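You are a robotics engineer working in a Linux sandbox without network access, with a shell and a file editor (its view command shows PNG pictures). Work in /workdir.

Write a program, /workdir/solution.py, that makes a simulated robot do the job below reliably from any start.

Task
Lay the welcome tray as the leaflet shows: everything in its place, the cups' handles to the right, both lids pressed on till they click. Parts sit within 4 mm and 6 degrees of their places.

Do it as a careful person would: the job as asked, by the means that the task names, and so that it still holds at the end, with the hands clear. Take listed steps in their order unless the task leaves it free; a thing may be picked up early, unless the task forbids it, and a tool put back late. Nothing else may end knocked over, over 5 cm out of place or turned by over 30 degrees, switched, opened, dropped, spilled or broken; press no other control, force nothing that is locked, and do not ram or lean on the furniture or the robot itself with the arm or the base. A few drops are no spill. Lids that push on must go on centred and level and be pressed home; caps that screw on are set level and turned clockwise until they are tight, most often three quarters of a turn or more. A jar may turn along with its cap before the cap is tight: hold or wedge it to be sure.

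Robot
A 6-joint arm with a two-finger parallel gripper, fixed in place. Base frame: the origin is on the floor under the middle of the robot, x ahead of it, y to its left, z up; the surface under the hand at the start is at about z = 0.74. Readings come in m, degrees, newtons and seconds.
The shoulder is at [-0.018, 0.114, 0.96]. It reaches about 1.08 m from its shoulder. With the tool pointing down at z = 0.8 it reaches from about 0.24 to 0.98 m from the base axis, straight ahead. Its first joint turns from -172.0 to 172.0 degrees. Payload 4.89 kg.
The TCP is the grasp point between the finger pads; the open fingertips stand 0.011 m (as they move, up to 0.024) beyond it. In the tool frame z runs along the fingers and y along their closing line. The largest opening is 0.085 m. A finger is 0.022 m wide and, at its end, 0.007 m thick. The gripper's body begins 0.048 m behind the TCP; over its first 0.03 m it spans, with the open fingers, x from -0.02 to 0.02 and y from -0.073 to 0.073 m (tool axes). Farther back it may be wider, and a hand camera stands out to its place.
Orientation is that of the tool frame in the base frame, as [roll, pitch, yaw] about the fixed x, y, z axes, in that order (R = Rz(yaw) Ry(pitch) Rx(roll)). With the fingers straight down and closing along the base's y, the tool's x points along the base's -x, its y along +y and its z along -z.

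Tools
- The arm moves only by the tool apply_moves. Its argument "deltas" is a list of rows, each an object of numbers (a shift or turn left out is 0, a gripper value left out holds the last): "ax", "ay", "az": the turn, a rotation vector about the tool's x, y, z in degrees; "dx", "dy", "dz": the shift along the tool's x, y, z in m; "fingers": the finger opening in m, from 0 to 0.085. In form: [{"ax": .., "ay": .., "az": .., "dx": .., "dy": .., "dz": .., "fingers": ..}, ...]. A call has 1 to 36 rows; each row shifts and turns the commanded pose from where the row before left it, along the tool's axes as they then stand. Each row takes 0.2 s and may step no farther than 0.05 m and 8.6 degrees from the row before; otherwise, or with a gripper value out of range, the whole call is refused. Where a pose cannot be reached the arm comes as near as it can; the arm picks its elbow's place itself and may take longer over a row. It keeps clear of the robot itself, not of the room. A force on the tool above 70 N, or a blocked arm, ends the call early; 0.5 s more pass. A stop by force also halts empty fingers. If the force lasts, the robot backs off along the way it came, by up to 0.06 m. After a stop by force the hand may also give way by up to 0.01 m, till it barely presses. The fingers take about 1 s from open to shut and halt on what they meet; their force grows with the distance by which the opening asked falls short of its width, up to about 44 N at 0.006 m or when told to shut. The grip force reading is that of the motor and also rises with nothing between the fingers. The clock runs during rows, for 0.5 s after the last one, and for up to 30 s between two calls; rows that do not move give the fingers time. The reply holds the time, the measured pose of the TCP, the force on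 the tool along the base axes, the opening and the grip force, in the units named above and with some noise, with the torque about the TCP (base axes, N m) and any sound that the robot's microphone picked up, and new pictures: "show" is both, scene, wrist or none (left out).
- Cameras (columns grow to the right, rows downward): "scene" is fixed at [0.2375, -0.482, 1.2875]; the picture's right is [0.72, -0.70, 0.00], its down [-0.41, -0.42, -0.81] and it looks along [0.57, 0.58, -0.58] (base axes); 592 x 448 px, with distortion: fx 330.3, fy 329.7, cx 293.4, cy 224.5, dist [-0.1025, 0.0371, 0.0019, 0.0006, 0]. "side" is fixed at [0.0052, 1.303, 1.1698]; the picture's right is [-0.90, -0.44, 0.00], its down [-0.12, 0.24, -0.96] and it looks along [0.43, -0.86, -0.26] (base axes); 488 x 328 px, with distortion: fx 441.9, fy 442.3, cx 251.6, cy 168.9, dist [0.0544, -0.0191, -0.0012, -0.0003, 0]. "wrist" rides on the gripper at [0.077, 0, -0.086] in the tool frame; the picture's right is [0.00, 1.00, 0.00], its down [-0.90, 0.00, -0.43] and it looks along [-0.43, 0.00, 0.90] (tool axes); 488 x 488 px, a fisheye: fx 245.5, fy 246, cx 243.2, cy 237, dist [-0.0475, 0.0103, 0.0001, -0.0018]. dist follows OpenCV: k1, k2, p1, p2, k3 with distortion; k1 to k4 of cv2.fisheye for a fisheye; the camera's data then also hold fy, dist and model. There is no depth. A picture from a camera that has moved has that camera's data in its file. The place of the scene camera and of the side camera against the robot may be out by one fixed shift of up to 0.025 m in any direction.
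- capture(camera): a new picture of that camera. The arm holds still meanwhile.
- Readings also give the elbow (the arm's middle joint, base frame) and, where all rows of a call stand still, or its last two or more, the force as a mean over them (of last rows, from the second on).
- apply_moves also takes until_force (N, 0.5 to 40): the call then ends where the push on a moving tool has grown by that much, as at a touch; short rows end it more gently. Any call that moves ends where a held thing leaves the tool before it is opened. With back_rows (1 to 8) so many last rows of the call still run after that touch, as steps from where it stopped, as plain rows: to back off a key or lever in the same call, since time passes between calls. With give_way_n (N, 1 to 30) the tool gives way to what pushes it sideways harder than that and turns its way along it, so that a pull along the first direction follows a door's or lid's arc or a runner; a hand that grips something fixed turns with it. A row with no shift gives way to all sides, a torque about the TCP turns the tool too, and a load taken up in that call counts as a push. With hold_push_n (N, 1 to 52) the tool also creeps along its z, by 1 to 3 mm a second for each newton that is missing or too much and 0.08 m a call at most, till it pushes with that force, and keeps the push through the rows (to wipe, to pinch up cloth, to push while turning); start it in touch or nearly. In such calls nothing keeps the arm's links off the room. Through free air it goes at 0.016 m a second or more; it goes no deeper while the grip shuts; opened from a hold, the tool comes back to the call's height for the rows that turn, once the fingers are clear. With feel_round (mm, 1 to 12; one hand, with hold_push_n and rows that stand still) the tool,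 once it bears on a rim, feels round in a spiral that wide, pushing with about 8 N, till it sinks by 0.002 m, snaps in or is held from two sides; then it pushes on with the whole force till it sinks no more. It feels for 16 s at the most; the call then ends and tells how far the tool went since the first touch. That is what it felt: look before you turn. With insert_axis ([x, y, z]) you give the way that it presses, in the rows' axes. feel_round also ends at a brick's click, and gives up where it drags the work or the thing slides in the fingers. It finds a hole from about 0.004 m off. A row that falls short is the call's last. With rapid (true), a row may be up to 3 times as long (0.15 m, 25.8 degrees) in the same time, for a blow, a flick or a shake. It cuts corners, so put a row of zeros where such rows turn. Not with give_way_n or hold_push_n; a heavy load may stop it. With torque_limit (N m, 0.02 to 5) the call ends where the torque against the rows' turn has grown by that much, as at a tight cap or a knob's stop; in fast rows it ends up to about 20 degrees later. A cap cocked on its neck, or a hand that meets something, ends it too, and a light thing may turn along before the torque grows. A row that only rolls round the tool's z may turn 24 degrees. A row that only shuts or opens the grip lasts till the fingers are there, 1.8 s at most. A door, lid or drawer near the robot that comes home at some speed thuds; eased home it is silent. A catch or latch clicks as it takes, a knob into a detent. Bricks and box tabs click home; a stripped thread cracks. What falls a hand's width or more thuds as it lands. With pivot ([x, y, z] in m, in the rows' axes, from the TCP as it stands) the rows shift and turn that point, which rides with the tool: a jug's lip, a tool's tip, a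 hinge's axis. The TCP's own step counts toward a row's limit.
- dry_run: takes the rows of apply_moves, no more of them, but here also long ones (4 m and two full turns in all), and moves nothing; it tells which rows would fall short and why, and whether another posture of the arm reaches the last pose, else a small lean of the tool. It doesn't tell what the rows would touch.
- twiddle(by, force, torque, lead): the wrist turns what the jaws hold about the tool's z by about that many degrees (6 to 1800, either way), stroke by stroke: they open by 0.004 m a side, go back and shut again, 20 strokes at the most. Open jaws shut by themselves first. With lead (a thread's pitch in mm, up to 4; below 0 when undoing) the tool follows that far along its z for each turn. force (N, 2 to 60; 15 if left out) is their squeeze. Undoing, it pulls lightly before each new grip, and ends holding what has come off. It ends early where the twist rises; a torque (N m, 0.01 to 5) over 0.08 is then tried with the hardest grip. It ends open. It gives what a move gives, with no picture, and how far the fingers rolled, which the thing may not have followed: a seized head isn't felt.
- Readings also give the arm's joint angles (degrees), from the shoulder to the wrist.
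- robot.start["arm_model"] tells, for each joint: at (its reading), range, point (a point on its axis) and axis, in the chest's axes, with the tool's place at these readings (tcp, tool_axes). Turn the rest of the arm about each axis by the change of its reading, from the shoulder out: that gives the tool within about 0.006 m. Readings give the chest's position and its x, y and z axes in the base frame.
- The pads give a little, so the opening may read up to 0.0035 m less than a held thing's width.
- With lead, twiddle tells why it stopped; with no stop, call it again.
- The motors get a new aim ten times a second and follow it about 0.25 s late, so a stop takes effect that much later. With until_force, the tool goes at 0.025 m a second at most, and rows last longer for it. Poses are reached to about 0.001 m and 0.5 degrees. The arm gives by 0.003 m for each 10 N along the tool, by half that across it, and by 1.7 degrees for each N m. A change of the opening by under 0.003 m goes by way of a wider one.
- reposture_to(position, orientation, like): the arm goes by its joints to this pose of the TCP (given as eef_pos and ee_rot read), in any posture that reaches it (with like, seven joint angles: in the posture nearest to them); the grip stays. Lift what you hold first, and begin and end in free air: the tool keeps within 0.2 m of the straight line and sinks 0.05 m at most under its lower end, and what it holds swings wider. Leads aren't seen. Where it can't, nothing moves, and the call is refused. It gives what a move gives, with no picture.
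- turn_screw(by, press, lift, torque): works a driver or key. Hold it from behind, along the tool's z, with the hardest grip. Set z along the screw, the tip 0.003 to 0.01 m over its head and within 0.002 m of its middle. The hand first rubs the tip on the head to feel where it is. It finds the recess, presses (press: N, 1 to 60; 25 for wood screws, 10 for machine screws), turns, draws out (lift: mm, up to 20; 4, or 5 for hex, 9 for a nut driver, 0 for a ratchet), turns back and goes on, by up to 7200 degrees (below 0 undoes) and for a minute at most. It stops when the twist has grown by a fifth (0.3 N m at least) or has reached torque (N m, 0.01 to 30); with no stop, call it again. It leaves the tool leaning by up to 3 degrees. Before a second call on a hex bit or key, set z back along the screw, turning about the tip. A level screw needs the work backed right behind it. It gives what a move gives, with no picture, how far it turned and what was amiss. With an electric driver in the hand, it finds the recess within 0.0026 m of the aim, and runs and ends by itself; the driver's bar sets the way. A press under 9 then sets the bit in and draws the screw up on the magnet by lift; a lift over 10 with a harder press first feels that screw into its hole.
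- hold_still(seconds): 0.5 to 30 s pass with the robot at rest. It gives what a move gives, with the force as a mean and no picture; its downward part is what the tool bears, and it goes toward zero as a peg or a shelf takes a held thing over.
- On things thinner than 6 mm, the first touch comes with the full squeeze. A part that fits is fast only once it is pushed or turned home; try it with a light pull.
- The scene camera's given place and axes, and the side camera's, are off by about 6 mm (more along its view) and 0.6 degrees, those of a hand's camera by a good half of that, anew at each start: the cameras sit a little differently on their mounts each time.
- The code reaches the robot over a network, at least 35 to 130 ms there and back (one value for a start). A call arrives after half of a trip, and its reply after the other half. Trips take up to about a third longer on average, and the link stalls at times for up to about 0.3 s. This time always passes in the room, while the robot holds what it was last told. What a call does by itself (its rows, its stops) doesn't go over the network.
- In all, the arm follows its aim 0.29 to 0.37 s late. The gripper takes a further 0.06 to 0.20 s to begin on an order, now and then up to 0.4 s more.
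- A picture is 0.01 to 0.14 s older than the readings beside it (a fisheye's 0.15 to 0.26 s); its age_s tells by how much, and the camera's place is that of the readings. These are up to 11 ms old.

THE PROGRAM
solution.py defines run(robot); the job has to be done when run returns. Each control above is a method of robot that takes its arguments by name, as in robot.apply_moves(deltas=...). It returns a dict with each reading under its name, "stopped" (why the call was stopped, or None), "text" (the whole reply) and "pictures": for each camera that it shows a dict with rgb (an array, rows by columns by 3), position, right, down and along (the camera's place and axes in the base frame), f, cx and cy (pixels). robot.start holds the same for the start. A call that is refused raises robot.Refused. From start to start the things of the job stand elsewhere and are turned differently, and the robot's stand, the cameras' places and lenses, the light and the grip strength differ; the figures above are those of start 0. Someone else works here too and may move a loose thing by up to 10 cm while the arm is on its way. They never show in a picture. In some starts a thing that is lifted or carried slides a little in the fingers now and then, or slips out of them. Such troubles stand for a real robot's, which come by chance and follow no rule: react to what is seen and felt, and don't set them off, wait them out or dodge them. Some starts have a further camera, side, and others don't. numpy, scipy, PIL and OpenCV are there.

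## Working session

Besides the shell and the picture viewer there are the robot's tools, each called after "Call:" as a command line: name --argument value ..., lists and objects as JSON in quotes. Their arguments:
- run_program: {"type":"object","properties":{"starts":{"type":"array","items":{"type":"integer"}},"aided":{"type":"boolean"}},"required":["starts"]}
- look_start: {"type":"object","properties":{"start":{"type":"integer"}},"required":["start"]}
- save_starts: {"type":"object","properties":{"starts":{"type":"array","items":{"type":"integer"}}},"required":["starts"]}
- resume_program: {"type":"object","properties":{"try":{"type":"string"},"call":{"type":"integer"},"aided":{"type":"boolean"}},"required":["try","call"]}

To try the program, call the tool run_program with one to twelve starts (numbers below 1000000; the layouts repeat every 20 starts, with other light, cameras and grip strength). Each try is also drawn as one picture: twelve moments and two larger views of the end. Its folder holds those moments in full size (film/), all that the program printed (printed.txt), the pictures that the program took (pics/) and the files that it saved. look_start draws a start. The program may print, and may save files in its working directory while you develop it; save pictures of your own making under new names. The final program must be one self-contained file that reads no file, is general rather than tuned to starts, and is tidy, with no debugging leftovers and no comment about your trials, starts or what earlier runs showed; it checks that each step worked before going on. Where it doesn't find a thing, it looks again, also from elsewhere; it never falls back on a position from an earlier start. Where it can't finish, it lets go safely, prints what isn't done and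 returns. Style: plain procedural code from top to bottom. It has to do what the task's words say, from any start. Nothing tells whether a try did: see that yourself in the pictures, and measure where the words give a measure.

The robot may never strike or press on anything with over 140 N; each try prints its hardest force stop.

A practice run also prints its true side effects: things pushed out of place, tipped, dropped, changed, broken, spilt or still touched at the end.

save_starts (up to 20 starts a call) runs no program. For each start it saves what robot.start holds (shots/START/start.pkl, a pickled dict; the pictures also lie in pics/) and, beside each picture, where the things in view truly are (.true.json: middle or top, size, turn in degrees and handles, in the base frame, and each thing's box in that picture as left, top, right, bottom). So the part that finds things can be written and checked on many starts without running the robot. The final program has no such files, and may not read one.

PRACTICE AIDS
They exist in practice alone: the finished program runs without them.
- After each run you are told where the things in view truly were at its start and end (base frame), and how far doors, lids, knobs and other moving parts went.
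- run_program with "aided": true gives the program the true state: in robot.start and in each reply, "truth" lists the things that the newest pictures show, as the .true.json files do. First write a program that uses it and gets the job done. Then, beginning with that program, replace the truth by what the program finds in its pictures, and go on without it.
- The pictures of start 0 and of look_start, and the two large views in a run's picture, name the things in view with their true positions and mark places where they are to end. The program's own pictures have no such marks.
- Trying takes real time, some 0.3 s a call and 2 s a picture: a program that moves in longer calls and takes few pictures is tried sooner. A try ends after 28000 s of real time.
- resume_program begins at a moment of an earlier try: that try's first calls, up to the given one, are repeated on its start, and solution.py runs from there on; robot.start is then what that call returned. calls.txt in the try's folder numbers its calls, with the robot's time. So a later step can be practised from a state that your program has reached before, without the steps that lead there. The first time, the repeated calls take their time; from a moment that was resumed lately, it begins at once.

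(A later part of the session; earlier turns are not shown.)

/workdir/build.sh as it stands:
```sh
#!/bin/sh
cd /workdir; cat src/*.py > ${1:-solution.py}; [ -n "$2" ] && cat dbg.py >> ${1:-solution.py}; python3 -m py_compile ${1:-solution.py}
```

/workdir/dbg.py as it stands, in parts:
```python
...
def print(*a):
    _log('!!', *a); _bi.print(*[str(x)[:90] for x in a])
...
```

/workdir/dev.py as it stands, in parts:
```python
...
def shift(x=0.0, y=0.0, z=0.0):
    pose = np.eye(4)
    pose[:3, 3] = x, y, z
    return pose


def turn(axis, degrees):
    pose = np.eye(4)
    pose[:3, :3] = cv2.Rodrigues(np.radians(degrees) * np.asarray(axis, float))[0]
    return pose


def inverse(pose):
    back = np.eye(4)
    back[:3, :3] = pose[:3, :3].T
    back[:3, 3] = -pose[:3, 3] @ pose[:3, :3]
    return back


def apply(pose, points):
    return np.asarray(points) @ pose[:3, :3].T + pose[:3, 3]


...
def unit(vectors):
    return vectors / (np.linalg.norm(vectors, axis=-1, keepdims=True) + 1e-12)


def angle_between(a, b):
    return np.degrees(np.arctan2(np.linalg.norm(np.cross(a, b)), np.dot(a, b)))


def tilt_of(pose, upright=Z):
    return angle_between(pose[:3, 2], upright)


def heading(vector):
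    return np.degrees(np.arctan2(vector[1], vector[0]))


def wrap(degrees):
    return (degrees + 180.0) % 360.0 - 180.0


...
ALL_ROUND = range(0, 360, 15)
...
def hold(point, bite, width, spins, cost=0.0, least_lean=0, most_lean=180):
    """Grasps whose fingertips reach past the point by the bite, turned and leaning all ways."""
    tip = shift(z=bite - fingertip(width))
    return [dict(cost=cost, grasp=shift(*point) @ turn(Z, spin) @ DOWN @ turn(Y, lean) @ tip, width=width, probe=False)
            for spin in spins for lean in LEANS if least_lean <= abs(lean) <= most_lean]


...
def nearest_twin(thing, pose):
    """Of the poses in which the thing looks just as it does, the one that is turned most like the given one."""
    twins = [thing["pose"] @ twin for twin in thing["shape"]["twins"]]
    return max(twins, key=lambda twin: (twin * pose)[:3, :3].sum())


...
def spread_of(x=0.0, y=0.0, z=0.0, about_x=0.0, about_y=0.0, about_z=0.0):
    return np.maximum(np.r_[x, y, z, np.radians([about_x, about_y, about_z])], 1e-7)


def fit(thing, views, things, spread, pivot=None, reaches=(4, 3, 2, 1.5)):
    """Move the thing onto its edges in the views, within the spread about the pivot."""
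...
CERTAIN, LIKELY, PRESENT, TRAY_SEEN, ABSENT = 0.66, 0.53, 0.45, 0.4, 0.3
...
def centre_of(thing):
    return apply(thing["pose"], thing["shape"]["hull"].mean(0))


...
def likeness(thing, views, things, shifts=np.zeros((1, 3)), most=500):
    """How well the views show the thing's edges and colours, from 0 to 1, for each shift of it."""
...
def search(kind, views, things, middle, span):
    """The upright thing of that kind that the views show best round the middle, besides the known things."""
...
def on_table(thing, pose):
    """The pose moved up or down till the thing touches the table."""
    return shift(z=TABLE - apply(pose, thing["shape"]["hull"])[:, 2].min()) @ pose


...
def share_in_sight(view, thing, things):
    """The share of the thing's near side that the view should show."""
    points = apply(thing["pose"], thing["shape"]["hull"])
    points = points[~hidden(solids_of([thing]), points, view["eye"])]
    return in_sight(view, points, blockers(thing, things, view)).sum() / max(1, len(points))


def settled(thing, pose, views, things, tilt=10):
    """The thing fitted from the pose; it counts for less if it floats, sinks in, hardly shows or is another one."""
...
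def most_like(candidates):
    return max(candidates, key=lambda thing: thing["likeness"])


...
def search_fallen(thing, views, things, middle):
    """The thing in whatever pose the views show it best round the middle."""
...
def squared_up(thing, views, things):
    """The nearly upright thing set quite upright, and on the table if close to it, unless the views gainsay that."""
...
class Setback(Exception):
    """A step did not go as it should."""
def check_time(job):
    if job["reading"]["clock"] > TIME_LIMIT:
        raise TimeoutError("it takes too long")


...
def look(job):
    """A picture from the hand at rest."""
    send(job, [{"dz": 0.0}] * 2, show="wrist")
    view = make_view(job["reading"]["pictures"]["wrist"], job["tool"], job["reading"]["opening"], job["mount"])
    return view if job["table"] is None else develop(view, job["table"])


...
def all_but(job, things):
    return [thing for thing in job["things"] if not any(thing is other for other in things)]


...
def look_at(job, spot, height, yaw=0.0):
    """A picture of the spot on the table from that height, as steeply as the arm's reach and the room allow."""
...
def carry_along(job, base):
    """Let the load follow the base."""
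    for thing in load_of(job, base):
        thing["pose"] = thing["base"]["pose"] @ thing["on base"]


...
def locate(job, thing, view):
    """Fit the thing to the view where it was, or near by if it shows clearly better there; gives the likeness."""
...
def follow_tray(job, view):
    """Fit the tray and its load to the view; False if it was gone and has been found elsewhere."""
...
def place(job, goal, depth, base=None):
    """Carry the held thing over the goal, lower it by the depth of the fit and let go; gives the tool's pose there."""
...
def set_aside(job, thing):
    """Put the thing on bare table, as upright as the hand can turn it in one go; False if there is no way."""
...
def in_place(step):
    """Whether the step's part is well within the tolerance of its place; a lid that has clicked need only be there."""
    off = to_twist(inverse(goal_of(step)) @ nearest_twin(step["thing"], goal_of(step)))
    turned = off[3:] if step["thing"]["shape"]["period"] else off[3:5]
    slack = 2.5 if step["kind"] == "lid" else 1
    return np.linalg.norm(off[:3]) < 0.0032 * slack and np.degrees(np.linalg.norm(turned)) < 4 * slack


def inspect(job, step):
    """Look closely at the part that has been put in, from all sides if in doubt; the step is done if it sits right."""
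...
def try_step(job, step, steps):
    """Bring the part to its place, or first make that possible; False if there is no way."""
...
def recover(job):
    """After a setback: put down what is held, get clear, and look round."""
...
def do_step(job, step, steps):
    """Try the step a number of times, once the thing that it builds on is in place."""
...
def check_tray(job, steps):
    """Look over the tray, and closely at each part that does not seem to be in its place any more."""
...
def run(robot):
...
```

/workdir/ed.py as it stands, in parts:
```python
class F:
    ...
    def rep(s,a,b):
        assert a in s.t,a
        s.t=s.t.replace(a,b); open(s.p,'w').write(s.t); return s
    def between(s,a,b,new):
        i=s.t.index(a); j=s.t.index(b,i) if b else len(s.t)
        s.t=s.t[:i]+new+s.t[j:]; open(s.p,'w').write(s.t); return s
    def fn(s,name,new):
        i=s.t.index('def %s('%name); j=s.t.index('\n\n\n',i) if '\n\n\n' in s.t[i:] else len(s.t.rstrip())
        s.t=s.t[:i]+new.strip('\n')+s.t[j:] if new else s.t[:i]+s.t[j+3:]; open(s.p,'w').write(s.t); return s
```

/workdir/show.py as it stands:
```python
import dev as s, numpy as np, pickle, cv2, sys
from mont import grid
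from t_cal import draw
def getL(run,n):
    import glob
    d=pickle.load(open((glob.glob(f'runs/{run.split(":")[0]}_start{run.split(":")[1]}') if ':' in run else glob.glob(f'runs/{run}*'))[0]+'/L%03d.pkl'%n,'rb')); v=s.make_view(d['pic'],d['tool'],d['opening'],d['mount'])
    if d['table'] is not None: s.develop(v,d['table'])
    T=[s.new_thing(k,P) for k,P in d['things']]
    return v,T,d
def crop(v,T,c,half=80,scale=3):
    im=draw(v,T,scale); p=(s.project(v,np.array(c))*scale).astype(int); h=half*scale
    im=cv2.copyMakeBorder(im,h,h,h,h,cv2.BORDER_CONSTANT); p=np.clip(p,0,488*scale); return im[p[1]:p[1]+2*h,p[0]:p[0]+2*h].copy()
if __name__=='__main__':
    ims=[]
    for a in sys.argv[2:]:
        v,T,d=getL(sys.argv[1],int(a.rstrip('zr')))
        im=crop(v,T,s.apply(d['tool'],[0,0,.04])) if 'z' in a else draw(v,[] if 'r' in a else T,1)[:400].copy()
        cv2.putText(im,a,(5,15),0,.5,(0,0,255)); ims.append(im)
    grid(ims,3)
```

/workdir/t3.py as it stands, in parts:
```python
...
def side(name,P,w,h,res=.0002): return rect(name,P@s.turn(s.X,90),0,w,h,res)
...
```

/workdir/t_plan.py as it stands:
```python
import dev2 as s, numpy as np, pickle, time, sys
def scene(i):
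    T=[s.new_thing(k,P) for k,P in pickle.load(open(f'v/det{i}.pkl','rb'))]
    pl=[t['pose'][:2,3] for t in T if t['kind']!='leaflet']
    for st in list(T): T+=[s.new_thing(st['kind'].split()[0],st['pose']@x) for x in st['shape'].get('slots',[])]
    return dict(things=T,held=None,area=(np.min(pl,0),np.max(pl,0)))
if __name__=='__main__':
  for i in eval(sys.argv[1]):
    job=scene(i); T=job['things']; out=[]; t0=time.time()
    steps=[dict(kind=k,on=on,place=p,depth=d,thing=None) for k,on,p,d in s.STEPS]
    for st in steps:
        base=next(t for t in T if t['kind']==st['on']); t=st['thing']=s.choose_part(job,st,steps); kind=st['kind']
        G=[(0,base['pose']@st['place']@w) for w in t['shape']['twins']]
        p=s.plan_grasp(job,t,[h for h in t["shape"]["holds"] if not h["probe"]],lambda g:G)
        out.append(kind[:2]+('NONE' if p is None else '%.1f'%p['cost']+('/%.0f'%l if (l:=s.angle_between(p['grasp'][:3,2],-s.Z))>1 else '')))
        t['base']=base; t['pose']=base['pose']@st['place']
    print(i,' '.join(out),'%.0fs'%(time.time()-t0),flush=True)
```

```bash
cd /workdir && cat ed.py && cat > e11.py <<'E'
from ed import F
g=F('g_handle'); h=F('h_run'); d=F('d_find'); b=F('b_models'); c=F('c_vision')
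# post-grip check
g.rep('''def pick(job, thing, plan):''','''def lies_farther_along(job, thing, view):
    """Whether the gripped thing shows clearly better when it is shifted along the pads."""
    shifts = np.outer(np.arange(-0.076, 0.077, 0.002), unit(np.cross(job["tool"][:3, 1], Z)))
    others = all_but(job, [thing])
    scores = [likeness(dict(thing, pose=shift(*by) @ thing["pose"]), [view], others)[0] for by in shifts]
    return max(scores) > max(PRESENT, likeness(thing, [view], others)[0] + 0.1)


def pick(job, thing, plan):''')
g.rep('''    across = shift(*thing["pose"][:3, 3]) @ turn(Z, heading(tool[:3, 1]))
    fit(thing, [look(job)], job["things"], spread_of(0.001, 0.0004, about_z=1 if thing["shape"]["period"] else 0), across)
''','''    view, across = look(job), shift(*thing["pose"][:3, 3]) @ turn(Z, heading(tool[:3, 1]))
    fit(thing, [view], job["things"], spread_of(0.001, 0.0004, about_z=1 if thing["shape"]["period"] else 0), across)
    thing["lost"] = lies_farther_along(job, thing, view)
    if thing["lost"]:
        raise Setback("it is not in the fingers as it should be")
''')
# squaring up
d.rep('''    best["pose"] = nearest_twin(best, thing["home"])
    return squared_up(best, views, things) if tilt_of(best["pose"]) < 20 else best
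''','''    best["pose"] = nearest_twin(best, thing["home"])
    return squared_up(best, Z, views, things) if tilt_of(best["pose"]) < 20 else best
''')
d.rep('''    if thing["kind"] == "spoon" and abs(best["pose"][2, 2]) > 0.4:
''','''    if thing["kind"] == "spoon" and abs(best["pose"][2, 2]) > 0.4:
        length, up = best["pose"][:3, 1:3].T
        best = squared_up(best, unit(up[2] * (Z - length[2] * length)), views, things)
''')
d.fn('squared_up','''def squared_up(thing, up, views, things):
    """The thing with its z turned that way, and set on the table if close to it, unless the views gainsay that."""
    pivot, now = shift(*centre_of(thing)), thing["pose"][:3, 2]
    pose = pivot @ turn(unit(np.cross(now, up)), angle_between(now, up)) @ inverse(pivot) @ thing["pose"]
    square = most_like(settled(thing, start, views, things, tilt=0) for start in (pose, on_table(thing, pose)))
    resting = on_table(square, square["pose"])
    if abs((resting - square["pose"])[2, 3]) < 0.002:
        square["pose"] = resting
    return square if square["likeness"] > thing["likeness"] - 0.05 else thing
''')
# cup grasps that keep the handle in sight
b.rep('''    holds = hold((0, 0, 0.054), 0.014, 0.059, ALL_ROUND) + hold((0, 0, 0.034), 0.01, 0.059, ALL_ROUND, -0.3, 30)
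    falls''','''    holds = []
    for spin in ALL_ROUND:
        cost = 0 if 30 < abs(wrap(spin + 180)) < 75 else 0.6  # The handle shows best ahead and to one side.
        holds += hold((0, 0, 0.054), 0.014, 0.059, [spin], cost)
        holds += hold((0, 0, 0.034), 0.01, 0.059, [spin], cost - 0.3, least_lean=30)
    falls''')
c.rep('''rgb=picture["rgb"].astype(np.float32), ''','''rgb=picture["rgb"], ''')
c.rep('''    colours = np.vstack(colours)
''','''    colours = np.vstack(colours).astype(float)
''')
h.rep('''np.degrees(np.linalg.norm(turned)) < 4 * slack''','''np.degrees(np.linalg.norm(turned)) < 3.5 * slack''')
h.rep('''    sure = locate(job, thing, view) > ABSENT and in_place(step)
''','''    sure = locate(job, thing, view) > (PRESENT if thing["kind"] in FAINT else CERTAIN) and in_place(step)
''')
h.rep('''

def goal_of(step):''','''FAINT = ("divider", "cup")  # These stand out little from the tray.
MOST_TRIES = 14


def goal_of(step):''')
h.rep('''        return any(set_aside(job, one) for one in loose)
''','''        if any(set_aside(job, one) for one in loose):
            return True
        thing["lost"] = True
        return False
''')
h.between('def do_step(','def run(robot)','''def check_tray(job, steps):
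    """Look over the tray, and closely at each part that does not seem to be in its place any more."""
    doubtful = []
    for view in look_at(job, job["tray"]["pose"][:2, 3], 0.27):
        follow_tray(job, view)
        for step in [step for step in steps if step["done"]]:
            share, score = share_in_sight(view, step["thing"], job["things"]), locate(job, step["thing"], view)
            right = score > (PRESENT if step["kind"] in FAINT else 0.6) and in_place(step)
            if share > 0.6 and not right or share > 0.3 and score < ABSENT:
                doubtful.append(step)
            carry_along(job, job["tray"])
    for step in doubtful:
        inspect(job, step)


def open_steps(job, steps):
    """The steps that are not done, have tries left, and build on a thing that is in place."""
    return [step for step in steps if not step["done"] and step["tries"] < MOST_TRIES
            and (step["base"] is job["tray"] or step["base"]["base"])]


def work_through(job, steps):
    """Try the first open step till none is left; where one takes many tries, check the tray in between."""
    for step in steps:
        step["tries"], step["base"] = 0, next(thing for thing in job["things"] if thing["kind"] == step["on"])
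    while open_steps(job, steps):
        check_time(job)
        step = open_steps(job, steps)[0]
        step["tries"] += 1
        try:
            if step["tries"] % 3 == 0:
                check_tray(job, steps)
            elif not try_step(job, step, steps):
                step["tries"] = MOST_TRIES
        except Setback as setback:
            print(f"{step['kind']}: {setback}")
            recover(job)


''')
h.rep('''            for step in steps:
                do_step(job, step, steps)
''','''            work_through(job, steps)
''')
E
PYTHONPATH=. python3 e11.py && ./build.sh dev.py && ./build.sh dev2.py && tail -62 src/h_run.py; cat t39.py
```

```text
class F:
    def __init__(s,name): s.p='/workdir/src/'+name+'.py'; s.t=open(s.p).read()
    def rep(s,a,b):
        assert a in s.t,a
        s.t=s.t.replace(a,b); open(s.p,'w').write(s.t); return s
    def between(s,a,b,new):
        i=s.t.index(a); j=s.t.index(b,i) if b else len(s.t)
        s.t=s.t[:i]+new+s.t[j:]; open(s.p,'w').write(s.t); return s
    def fn(s,name,new):
        i=s.t.index('def %s('%name); j=s.t.index('\n\n\n',i) if '\n\n\n' in s.t[i:] else len(s.t.rstrip())
        s.t=s.t[:i]+new.strip('\n')+s.t[j:] if new else s.t[:i]+s.t[j+3:]; open(s.p,'w').write(s.t); return s
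            let_go(job)
        for view in look_at(job, job["tool"][:2, 3], 0.27):
            review(job, view)
    except Setback:
        withdraw(job)


def check_tray(job, steps):
    """Look over the tray, and closely at each part that does not seem to be in its place any more."""
    doubtful = []
    for view in look_at(job, job["tray"]["pose"][:2, 3], 0.27):
        follow_tray(job, view)
        for step in [step for step in steps if step["done"]]:
            share, score = share_in_sight(view, step["thing"], job["things"]), locate(job, step["thing"], view)
            right = score > (PRESENT if step["kind"] in FAINT else 0.6) and in_place(step)
            if share > 0.6 and not right or share > 0.3 and score < ABSENT:
                doubtful.append(step)
            carry_along(job, job["tray"])
    for step in doubtful:
        inspect(job, step)


def open_steps(job, steps):
    """The steps that are not done, have tries left, and build on a thing that is in place."""
    return [step for step in steps if not step["done"] and step["tries"] < MOST_TRIES
            and (step["base"] is job["tray"] or step["base"]["base"])]


def work_through(job, steps):
    """Try the first open step till none is left; where one takes many tries, check the tray in between."""
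    for step in steps:
        step["tries"], step["base"] = 0, next(thing for thing in job["things"] if thing["kind"] == step["on"])
    while open_steps(job, steps):
        check_time(job)
        step = open_steps(job, steps)[0]
        step["tries"] += 1
        try:
            if step["tries"] % 3 == 0:
                check_tray(job, steps)
            elif not try_step(job, step, steps):
                step["tries"] = MOST_TRIES
        except Setback as setback:
            print(f"{step['kind']}: {setback}")
            recover(job)


def run(robot):
    job = dict(robot=robot, things=[], held=None, grip=0.0, aim=np.eye(4), mount=np.eye(4), table=None, heard=False)
    steps = [dict(kind=kind, on=on, place=pose, depth=depth, thing=None, done=False) for kind, on, pose, depth in STEPS]
    take_reading(job, robot.start)
    try:
        take_stock(job)
        for _ in range(3):
            work_through(job, steps)
            check_tray(job, steps)
            if all(step["done"] for step in steps):
                break
    except (Setback, TimeoutError, robot.Refused) as trouble:
        print(f"Giving up: {trouble}")
    withdraw(job)
    left = [step["kind"] for step in steps if not step["done"]]
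    print("Not done: " + ", ".join(left) if left else "The tray is laid.")
from t37 import *
import multiprocessing as mp,os,time
S=pickle.load(open('v/s19.pkl','rb'))
def get(key): st,n=key.split(':'); return next(x for x in S if x['run']=='019:'+st and x['n']==int(n))
def setup(x):
    V,T,d=sc(x['run'],x['n'],x['k']); same=[t for t in T if t['kind']==x['kind']]
    def bad(t):
        c=s.centre_of(t); near=min([np.linalg.norm(np.array(y['centre'])-c) for y in x['tr']],default=9)
        return s.likeness(t,V,T)[0] if any(s.share_in_sight(v,t,T)>.5 for v in V) else .5
    th=min(same,key=bad); th['home']=th['pose']; return V,th,[t for t in T if t is not th]
def work(key):
    x=get(key); V,th,O=setup(x); f=s.search_fallen(th,V,O,x['mid']); return f['likeness'],f['pose']
if __name__=='__main__':
    keys=sys.argv[1:]; R=mp.Pool(2).map(work,keys,1); ims=[]
    C=pickle.load(open('v/c39.pkl','rb')) if os.path.exists('v/c39.pkl') else {}
    for key,(like,P) in zip(keys,R):
        x=get(key); V,th,O=setup(x); f=dict(th,pose=P); C[key]=P; c=s.centre_of(f)
        d=min([np.linalg.norm(y['centre']-c) for y in x['tr']],default=9)
        print(key,x['kind'],'was %.2f now %.2f tilt %.0f'%(x['like'],like,s.tilt_of(P)),(c*1e3).round(),'truth %.0f mm'%(d*1e3),[round(float(s.share_in_sight(v,f,O)),1) for v in V])
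        for v in sorted(V,key=lambda v:-s.share_in_sight(v,f,O))[:2]:
            im=crop(v,[f],c,45,3); cv2.putText(im,key,(5,15),0,.5,(0,0,255)); ims.append(im)
    pickle.dump(C,open('v/c39.pkl','wb')); grid(ims,6)
```

```bash
cd /workdir && export OMP_NUM_THREADS=1 OPENBLAS_NUM_THREADS=1 && cat > t61.py <<'E'
"""replay the last search of each FOUND: t61.py kindregex RUN..."""
from show import *
import glob,re,multiprocessing as mp
def cases(pat,runs):
    for f in sorted(sum((glob.glob(f'runs/{k.split(":")[0]}_start{k.split(":")[1] if ":" in k else "*"}/log.txt') for k in runs),[])):
        run=f[5:8]+':'+f.split('start')[1].split('/')[0]; txt=open(f).read()
        for m in re.finditer(r'L(\d+) search ([a-z ]+) (\d) (\[[^\]]*\]) (\S+) tilt (\d+)[^\n]*\n  L\d+ FOUND True [^\[]*(\[[^\]]*\]) moved (\[[^\]]*\])',txt):
            if re.search(pat,m[2]): yield run,int(m[1]),m[2],int(m[3]),np.array(eval(m[4]))/1e3,m[5],m[6],(np.array(eval(m[7]))-eval(m[8]))/1e3
def setup(c):
    run,n,kind,k,mid,like,tilt,last=c
    V=[getL(run,i)[0] for i in range(n-k+1,n+1)]; v,T,d=getL(run,n)
    th=min([t for t in T if t['kind']==kind],key=lambda t:np.linalg.norm(s.centre_of(t)-last))
    return V,th,[t for t in T if t is not th],d
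def work(c):
    V,th,O,d=setup(c); f=s.search_fallen(th,V,O,c[4]); h=f['shape']['hull']; cen=s.apply(f['pose'],(h.min(0)+h.max(0))/2)
    near=[x for x in d['truth'] or [] if c[2].split()[0] in x['name'] and 'stand' not in x['name']]
    x=min(near,key=lambda x:np.linalg.norm(x['centre']-cen)) if near else None
    return '%s L%d %s was %s/%s now %.2f/%.0f roll %.0f'%(c[0],c[1],c[2],c[5],c[6],f['likeness'],s.tilt_of(f['pose']),np.degrees(np.arcsin(f['pose'][2,0]))),(cen*1e3).round(),x and (((cen-x['centre'])*1e3).round(),x.get('tilt'),x.get('foot_top_z'))
if __name__=='__main__':
    for r in mp.Pool(2).imap(work,list(cases(sys.argv[1],sys.argv[2:]))): print(*r,flush=True)
E
time python3 t61.py spoon 021:24 020
```

```text
020:12 L149 spoon was 0.80/0 now 0.80/0 roll 0 [ 501. -268.  749.] (array([ 0.,  1., -0.]), 0, [0.745, 0.754])
020:13 L109 spoon was 0.65/88 now 0.65/91 roll 89 [ 422. -340.  757.] (array([ 1., -0.,  1.]), 90, [0.744, 0.768])
020:13 L116 spoon was 0.79/0 now 0.79/0 roll -0 [ 548. -265.  745.] (array([ 1., -1.,  1.]), 0, [0.74, 0.749])
020:5 L166 spoon was 0.78/29 now 0.71/0 roll 0 [ 587. -199.  759.] (array([-0.,  0.,  2.]), 28, [0.742, 0.772])
020:5 L173 spoon was 0.80/0 now 0.80/0 roll -0 [ 740. -157.  745.] (array([ 0., -1.,  1.]), 0, [0.74, 0.749])
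020:5 L184 spoon was 0.81/0 now 0.81/0 roll -0 [ 571. -238.  749.] (array([-0.,  0., -0.]), 0, [0.745, 0.754])
020:5 L191 spoon was 0.82/0 now 0.82/0 roll 0 [ 714. -169.  745.] (array([-1.,  1.,  1.]), 0, [0.74, 0.749])
020:5 L198 spoon was 0.82/0 now 0.82/0 roll 0 [ 714. -169.  745.] (array([0., 0., 1.]), 0, [0.74, 0.749])
020:5 L205 spoon was 0.81/0 now 0.81/0 roll 0 [ 715. -169.  745.] (array([-0.,  1.,  1.]), 0, [0.74, 0.749])
020:7 L154 spoon was 0.78/0 now 0.78/0 roll -0 [ 521. -103.  745.] (array([ 0., -0.,  1.]), 0, [0.74, 0.749])
020:7 L161 spoon was 0.79/0 now 0.79/0 roll 0 [ 523. -101.  745.] (array([1., 1., 1.]), 0, [0.74, 0.749])
020:7 L172 spoon was 0.76/134 now 0.76/134 roll -46 [ 548. -197.  757.] (array([ 1., -1.,  0.]), 145, [0.747, 0.768])
020:7 L179 spoon was 0.79/0 now 0.79/0 roll -0 [ 661. -132.  745.] (array([ 0., -0.,  1.]), 0, [0.74, 0.749])
020:9 L148 spoon was 0.39/134 now 0.39/128 roll 51 [ 712. -126.  788.] (array([  -6., -192.,   22.]), 0, [0.762, 0.771])
020:9 L155 spoon was 0.81/0 now 0.81/0 roll 0 [ 704. -255.  745.] (array([-0., -0.,  1.]), 0, [0.74, 0.749])
021:24 L100 spoon was 0.78/31 now 0.77/0 roll -0 [ 614. -102.  745.] None
real	1m25.825s
user	2m40.516s
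sys	0m0.409s
```

```bash
cd /workdir && export OMP_NUM_THREADS=1 OPENBLAS_NUM_THREADS=1 && cat > e12.py <<'E'
from ed import F
d=F('d_find')
d.rep('''        length, up = best["pose"][:3, 1:3].T
        best = squared_up(best, unit(up[2] * (Z - length[2] * length)), views, things)
''','''        if abs(best["pose"][2, 1]) < 0.07:
            best = squared_up(best, np.sign(best["pose"][2, 2]) * Z, views, things)
''')
d.rep('''thing["likeness"] - 0.05 else''','''thing["likeness"] - 0.04 else''')
E
PYTHONPATH=. python3 e12.py && ./build.sh dev.py && ./build.sh dev2.py && time python3 t61.py spoon 021:24 020:5 && cat > t62.py <<'E'
from show import *
for r,n,k in (('021:29',20,'rack'),('021:29',13,'rack'),('020:12',46,'divider'),('020:5',38,'divider'),('020:16',146,'cup'),('020:10',114,'sugar canister')):
    v,T,d=getL(r,n); t=min([t for t in T if t['kind']==k],key=lambda t:np.linalg.norm(s.centre_of(t)-d['tool'][:3,3]))
    print(r,n,k,s.lies_farther_along(dict(things=T,tool=d['tool']),t,v))
E
python3 t62.py; python3 t_plan.py "[0,3,5,9]"; python3 lg.py 020:12 | sed -n 20,50p
```

```text
020:5 L166 spoon was 0.78/29 now 0.78/29 roll 28 [ 588. -199.  757.] (array([ 1., -0., -0.]), 28, [0.742, 0.772])
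020:5 L173 spoon was 0.80/0 now 0.80/0 roll -0 [ 740. -157.  745.] (array([ 0., -1.,  1.]), 0, [0.74, 0.749])
020:5 L184 spoon was 0.81/0 now 0.81/0 roll -0 [ 571. -238.  749.] (array([-0.,  0., -0.]), 0, [0.745, 0.754])
020:5 L191 spoon was 0.82/0 now 0.82/0 roll 0 [ 714. -169.  745.] (array([-1.,  1.,  1.]), 0, [0.74, 0.749])
020:5 L198 spoon was 0.82/0 now 0.82/0 roll 0 [ 714. -169.  745.] (array([0., 0., 1.]), 0, [0.74, 0.749])
020:5 L205 spoon was 0.81/0 now 0.81/0 roll 0 [ 715. -169.  745.] (array([-0.,  1.,  1.]), 0, [0.74, 0.749])
021:24 L100 spoon was 0.78/31 now 0.77/0 roll -0 [ 614. -102.  745.] None
021:29 20 rack True
021:29 13 rack False
020:12 46 divider True
020:5 38 divider False
020:16 146 cup False
020:10 114 sugar canister False
0 ra1.7/7 di0.0 di0.0 re0.2 gr0.3 ye0.3 co0.0 su0.0 li1.4 li1.4 mi0.3 mi0.3 mi0.3 mi0.3 cu0.8 cu0.3 sp1.8/7 sp0.6 6s
3 ra0.8 di0.0 di0.0 re0.2 gr0.1 ye0.1 co0.9/7 su0.0 li1.4 li1.4 mi0.3 mi0.3 mi0.3 mi0.3 cu4.1/23 cu3.6/22 sp1.9/7 sp0.7 8s
5 ra0.2 di0.0 di0.0 re0.2 gr7.0/45 ye0.2 co0.0 su0.0 li1.4 li1.4 mi0.3 mi0.3 mi1.2/7 mi5.5/38 cu0.2 cu1.1/7 sp1.8/7 sp0.5 7s
9 ra0.1 di0.2 di0.2 re2.9/23 gr0.0 ye0.0 co0.0 su0.0 li1.4 li1.4 mi0.3 mi0.3 mi0.3 mi0.3 cu0.2 cu0.5 sp2.0/7 sp0.8 7s
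36 STEP divider #101 t268
37  NO PLAN divider 0s
38  ASIDE divider #101
39  plan 9.3 lean 13>60 tilt 73>0 at [-22,0,49] w 0.050 open 0.059 from [534,458,757] 3s
42  L34 in hand 0.75>0.86 SLID [2.0,-0.7,-1.5] [-0.8,-2.6,0.2]
47  L38 FOUND True divider tilt 0 [600,386,767] moved [-0.2,0.4,-2.0] truth err [0.2,0.7,0.0] tilt 0
48 STEP divider #130 t329
49  plan 0.0 lean 0>0 tilt 0>0 at [0,0,61] w 0.004 open 0.020 from [600,386,740] 0s
58  inspect True [-0.4,-1.0,0.0] [0,0,-0.6]
59 STEP divider #150 t385
60  plan 0.0 lean 0>0 tilt 0>0 at [0,0,61] w 0.004 open 0.020 from [519,515,744] 0s
62 !! divider: something has shifted
63 STEP divider #157 t398
64  plan 0.0 lean 0>0 tilt 0>0 at [0,0,61] w 0.004 open 0.020 from [513,515,744] 0s
67 DROPPED divider
68 !! divider: dropped on purpose
69 STEP divider #173 t420
72  L55 FOUND True divider tilt 0 [391,521,767] moved [-119,3.9,-58] truth err [0.7,0.1,0.0] tilt 180
73  plan 0.1 lean 0>0 tilt 0>0 at [0,0,61] w 0.004 open 0.020 from [391,521,740] 0s
82  inspect True [0.4,0,-0.0] [0,0,-0.8]
83 STEP red pack #212 t534
84  plan 0.2 lean 0>0 tilt 0>0 at [0,0,64] w 0.042 open 0.058 from [449,481,740] 0s
94  inspect True [0.1,-0.5,0.0] [0,0,0.7]
95 STEP green pack #230 t570
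96  plan 0.2 lean 0>0 tilt 0>0 at [0,0,64] w 0.042 open 0.058 from [717,396,740] 0s
106  inspect True [0.6,0,0.0] [0,0,0.2]
107 STEP yellow pack #249 t605
108  plan 2.2 lean 15>15 tilt 0>0 at [-2.2,0,64] w 0.042 open 0.058 from [833,496,740] 0s
118  inspect True [0,-0.1,0.0] [0,0,1.6]
119 STEP coffee canister #268 t643
120  plan 0.0 lean 0>0 tilt 0>0 at [0,0,49] w 0.048 open 0.064 from [821,-170,740] 1s
real	0m40.843s
user	1m9.274s
sys	0m0.263s
```

```bash
cd /workdir && echo "TIME_LIMIT = 2300" >> dbg.py && ./build.sh solution.py dbg
```

```text
(no output)
```

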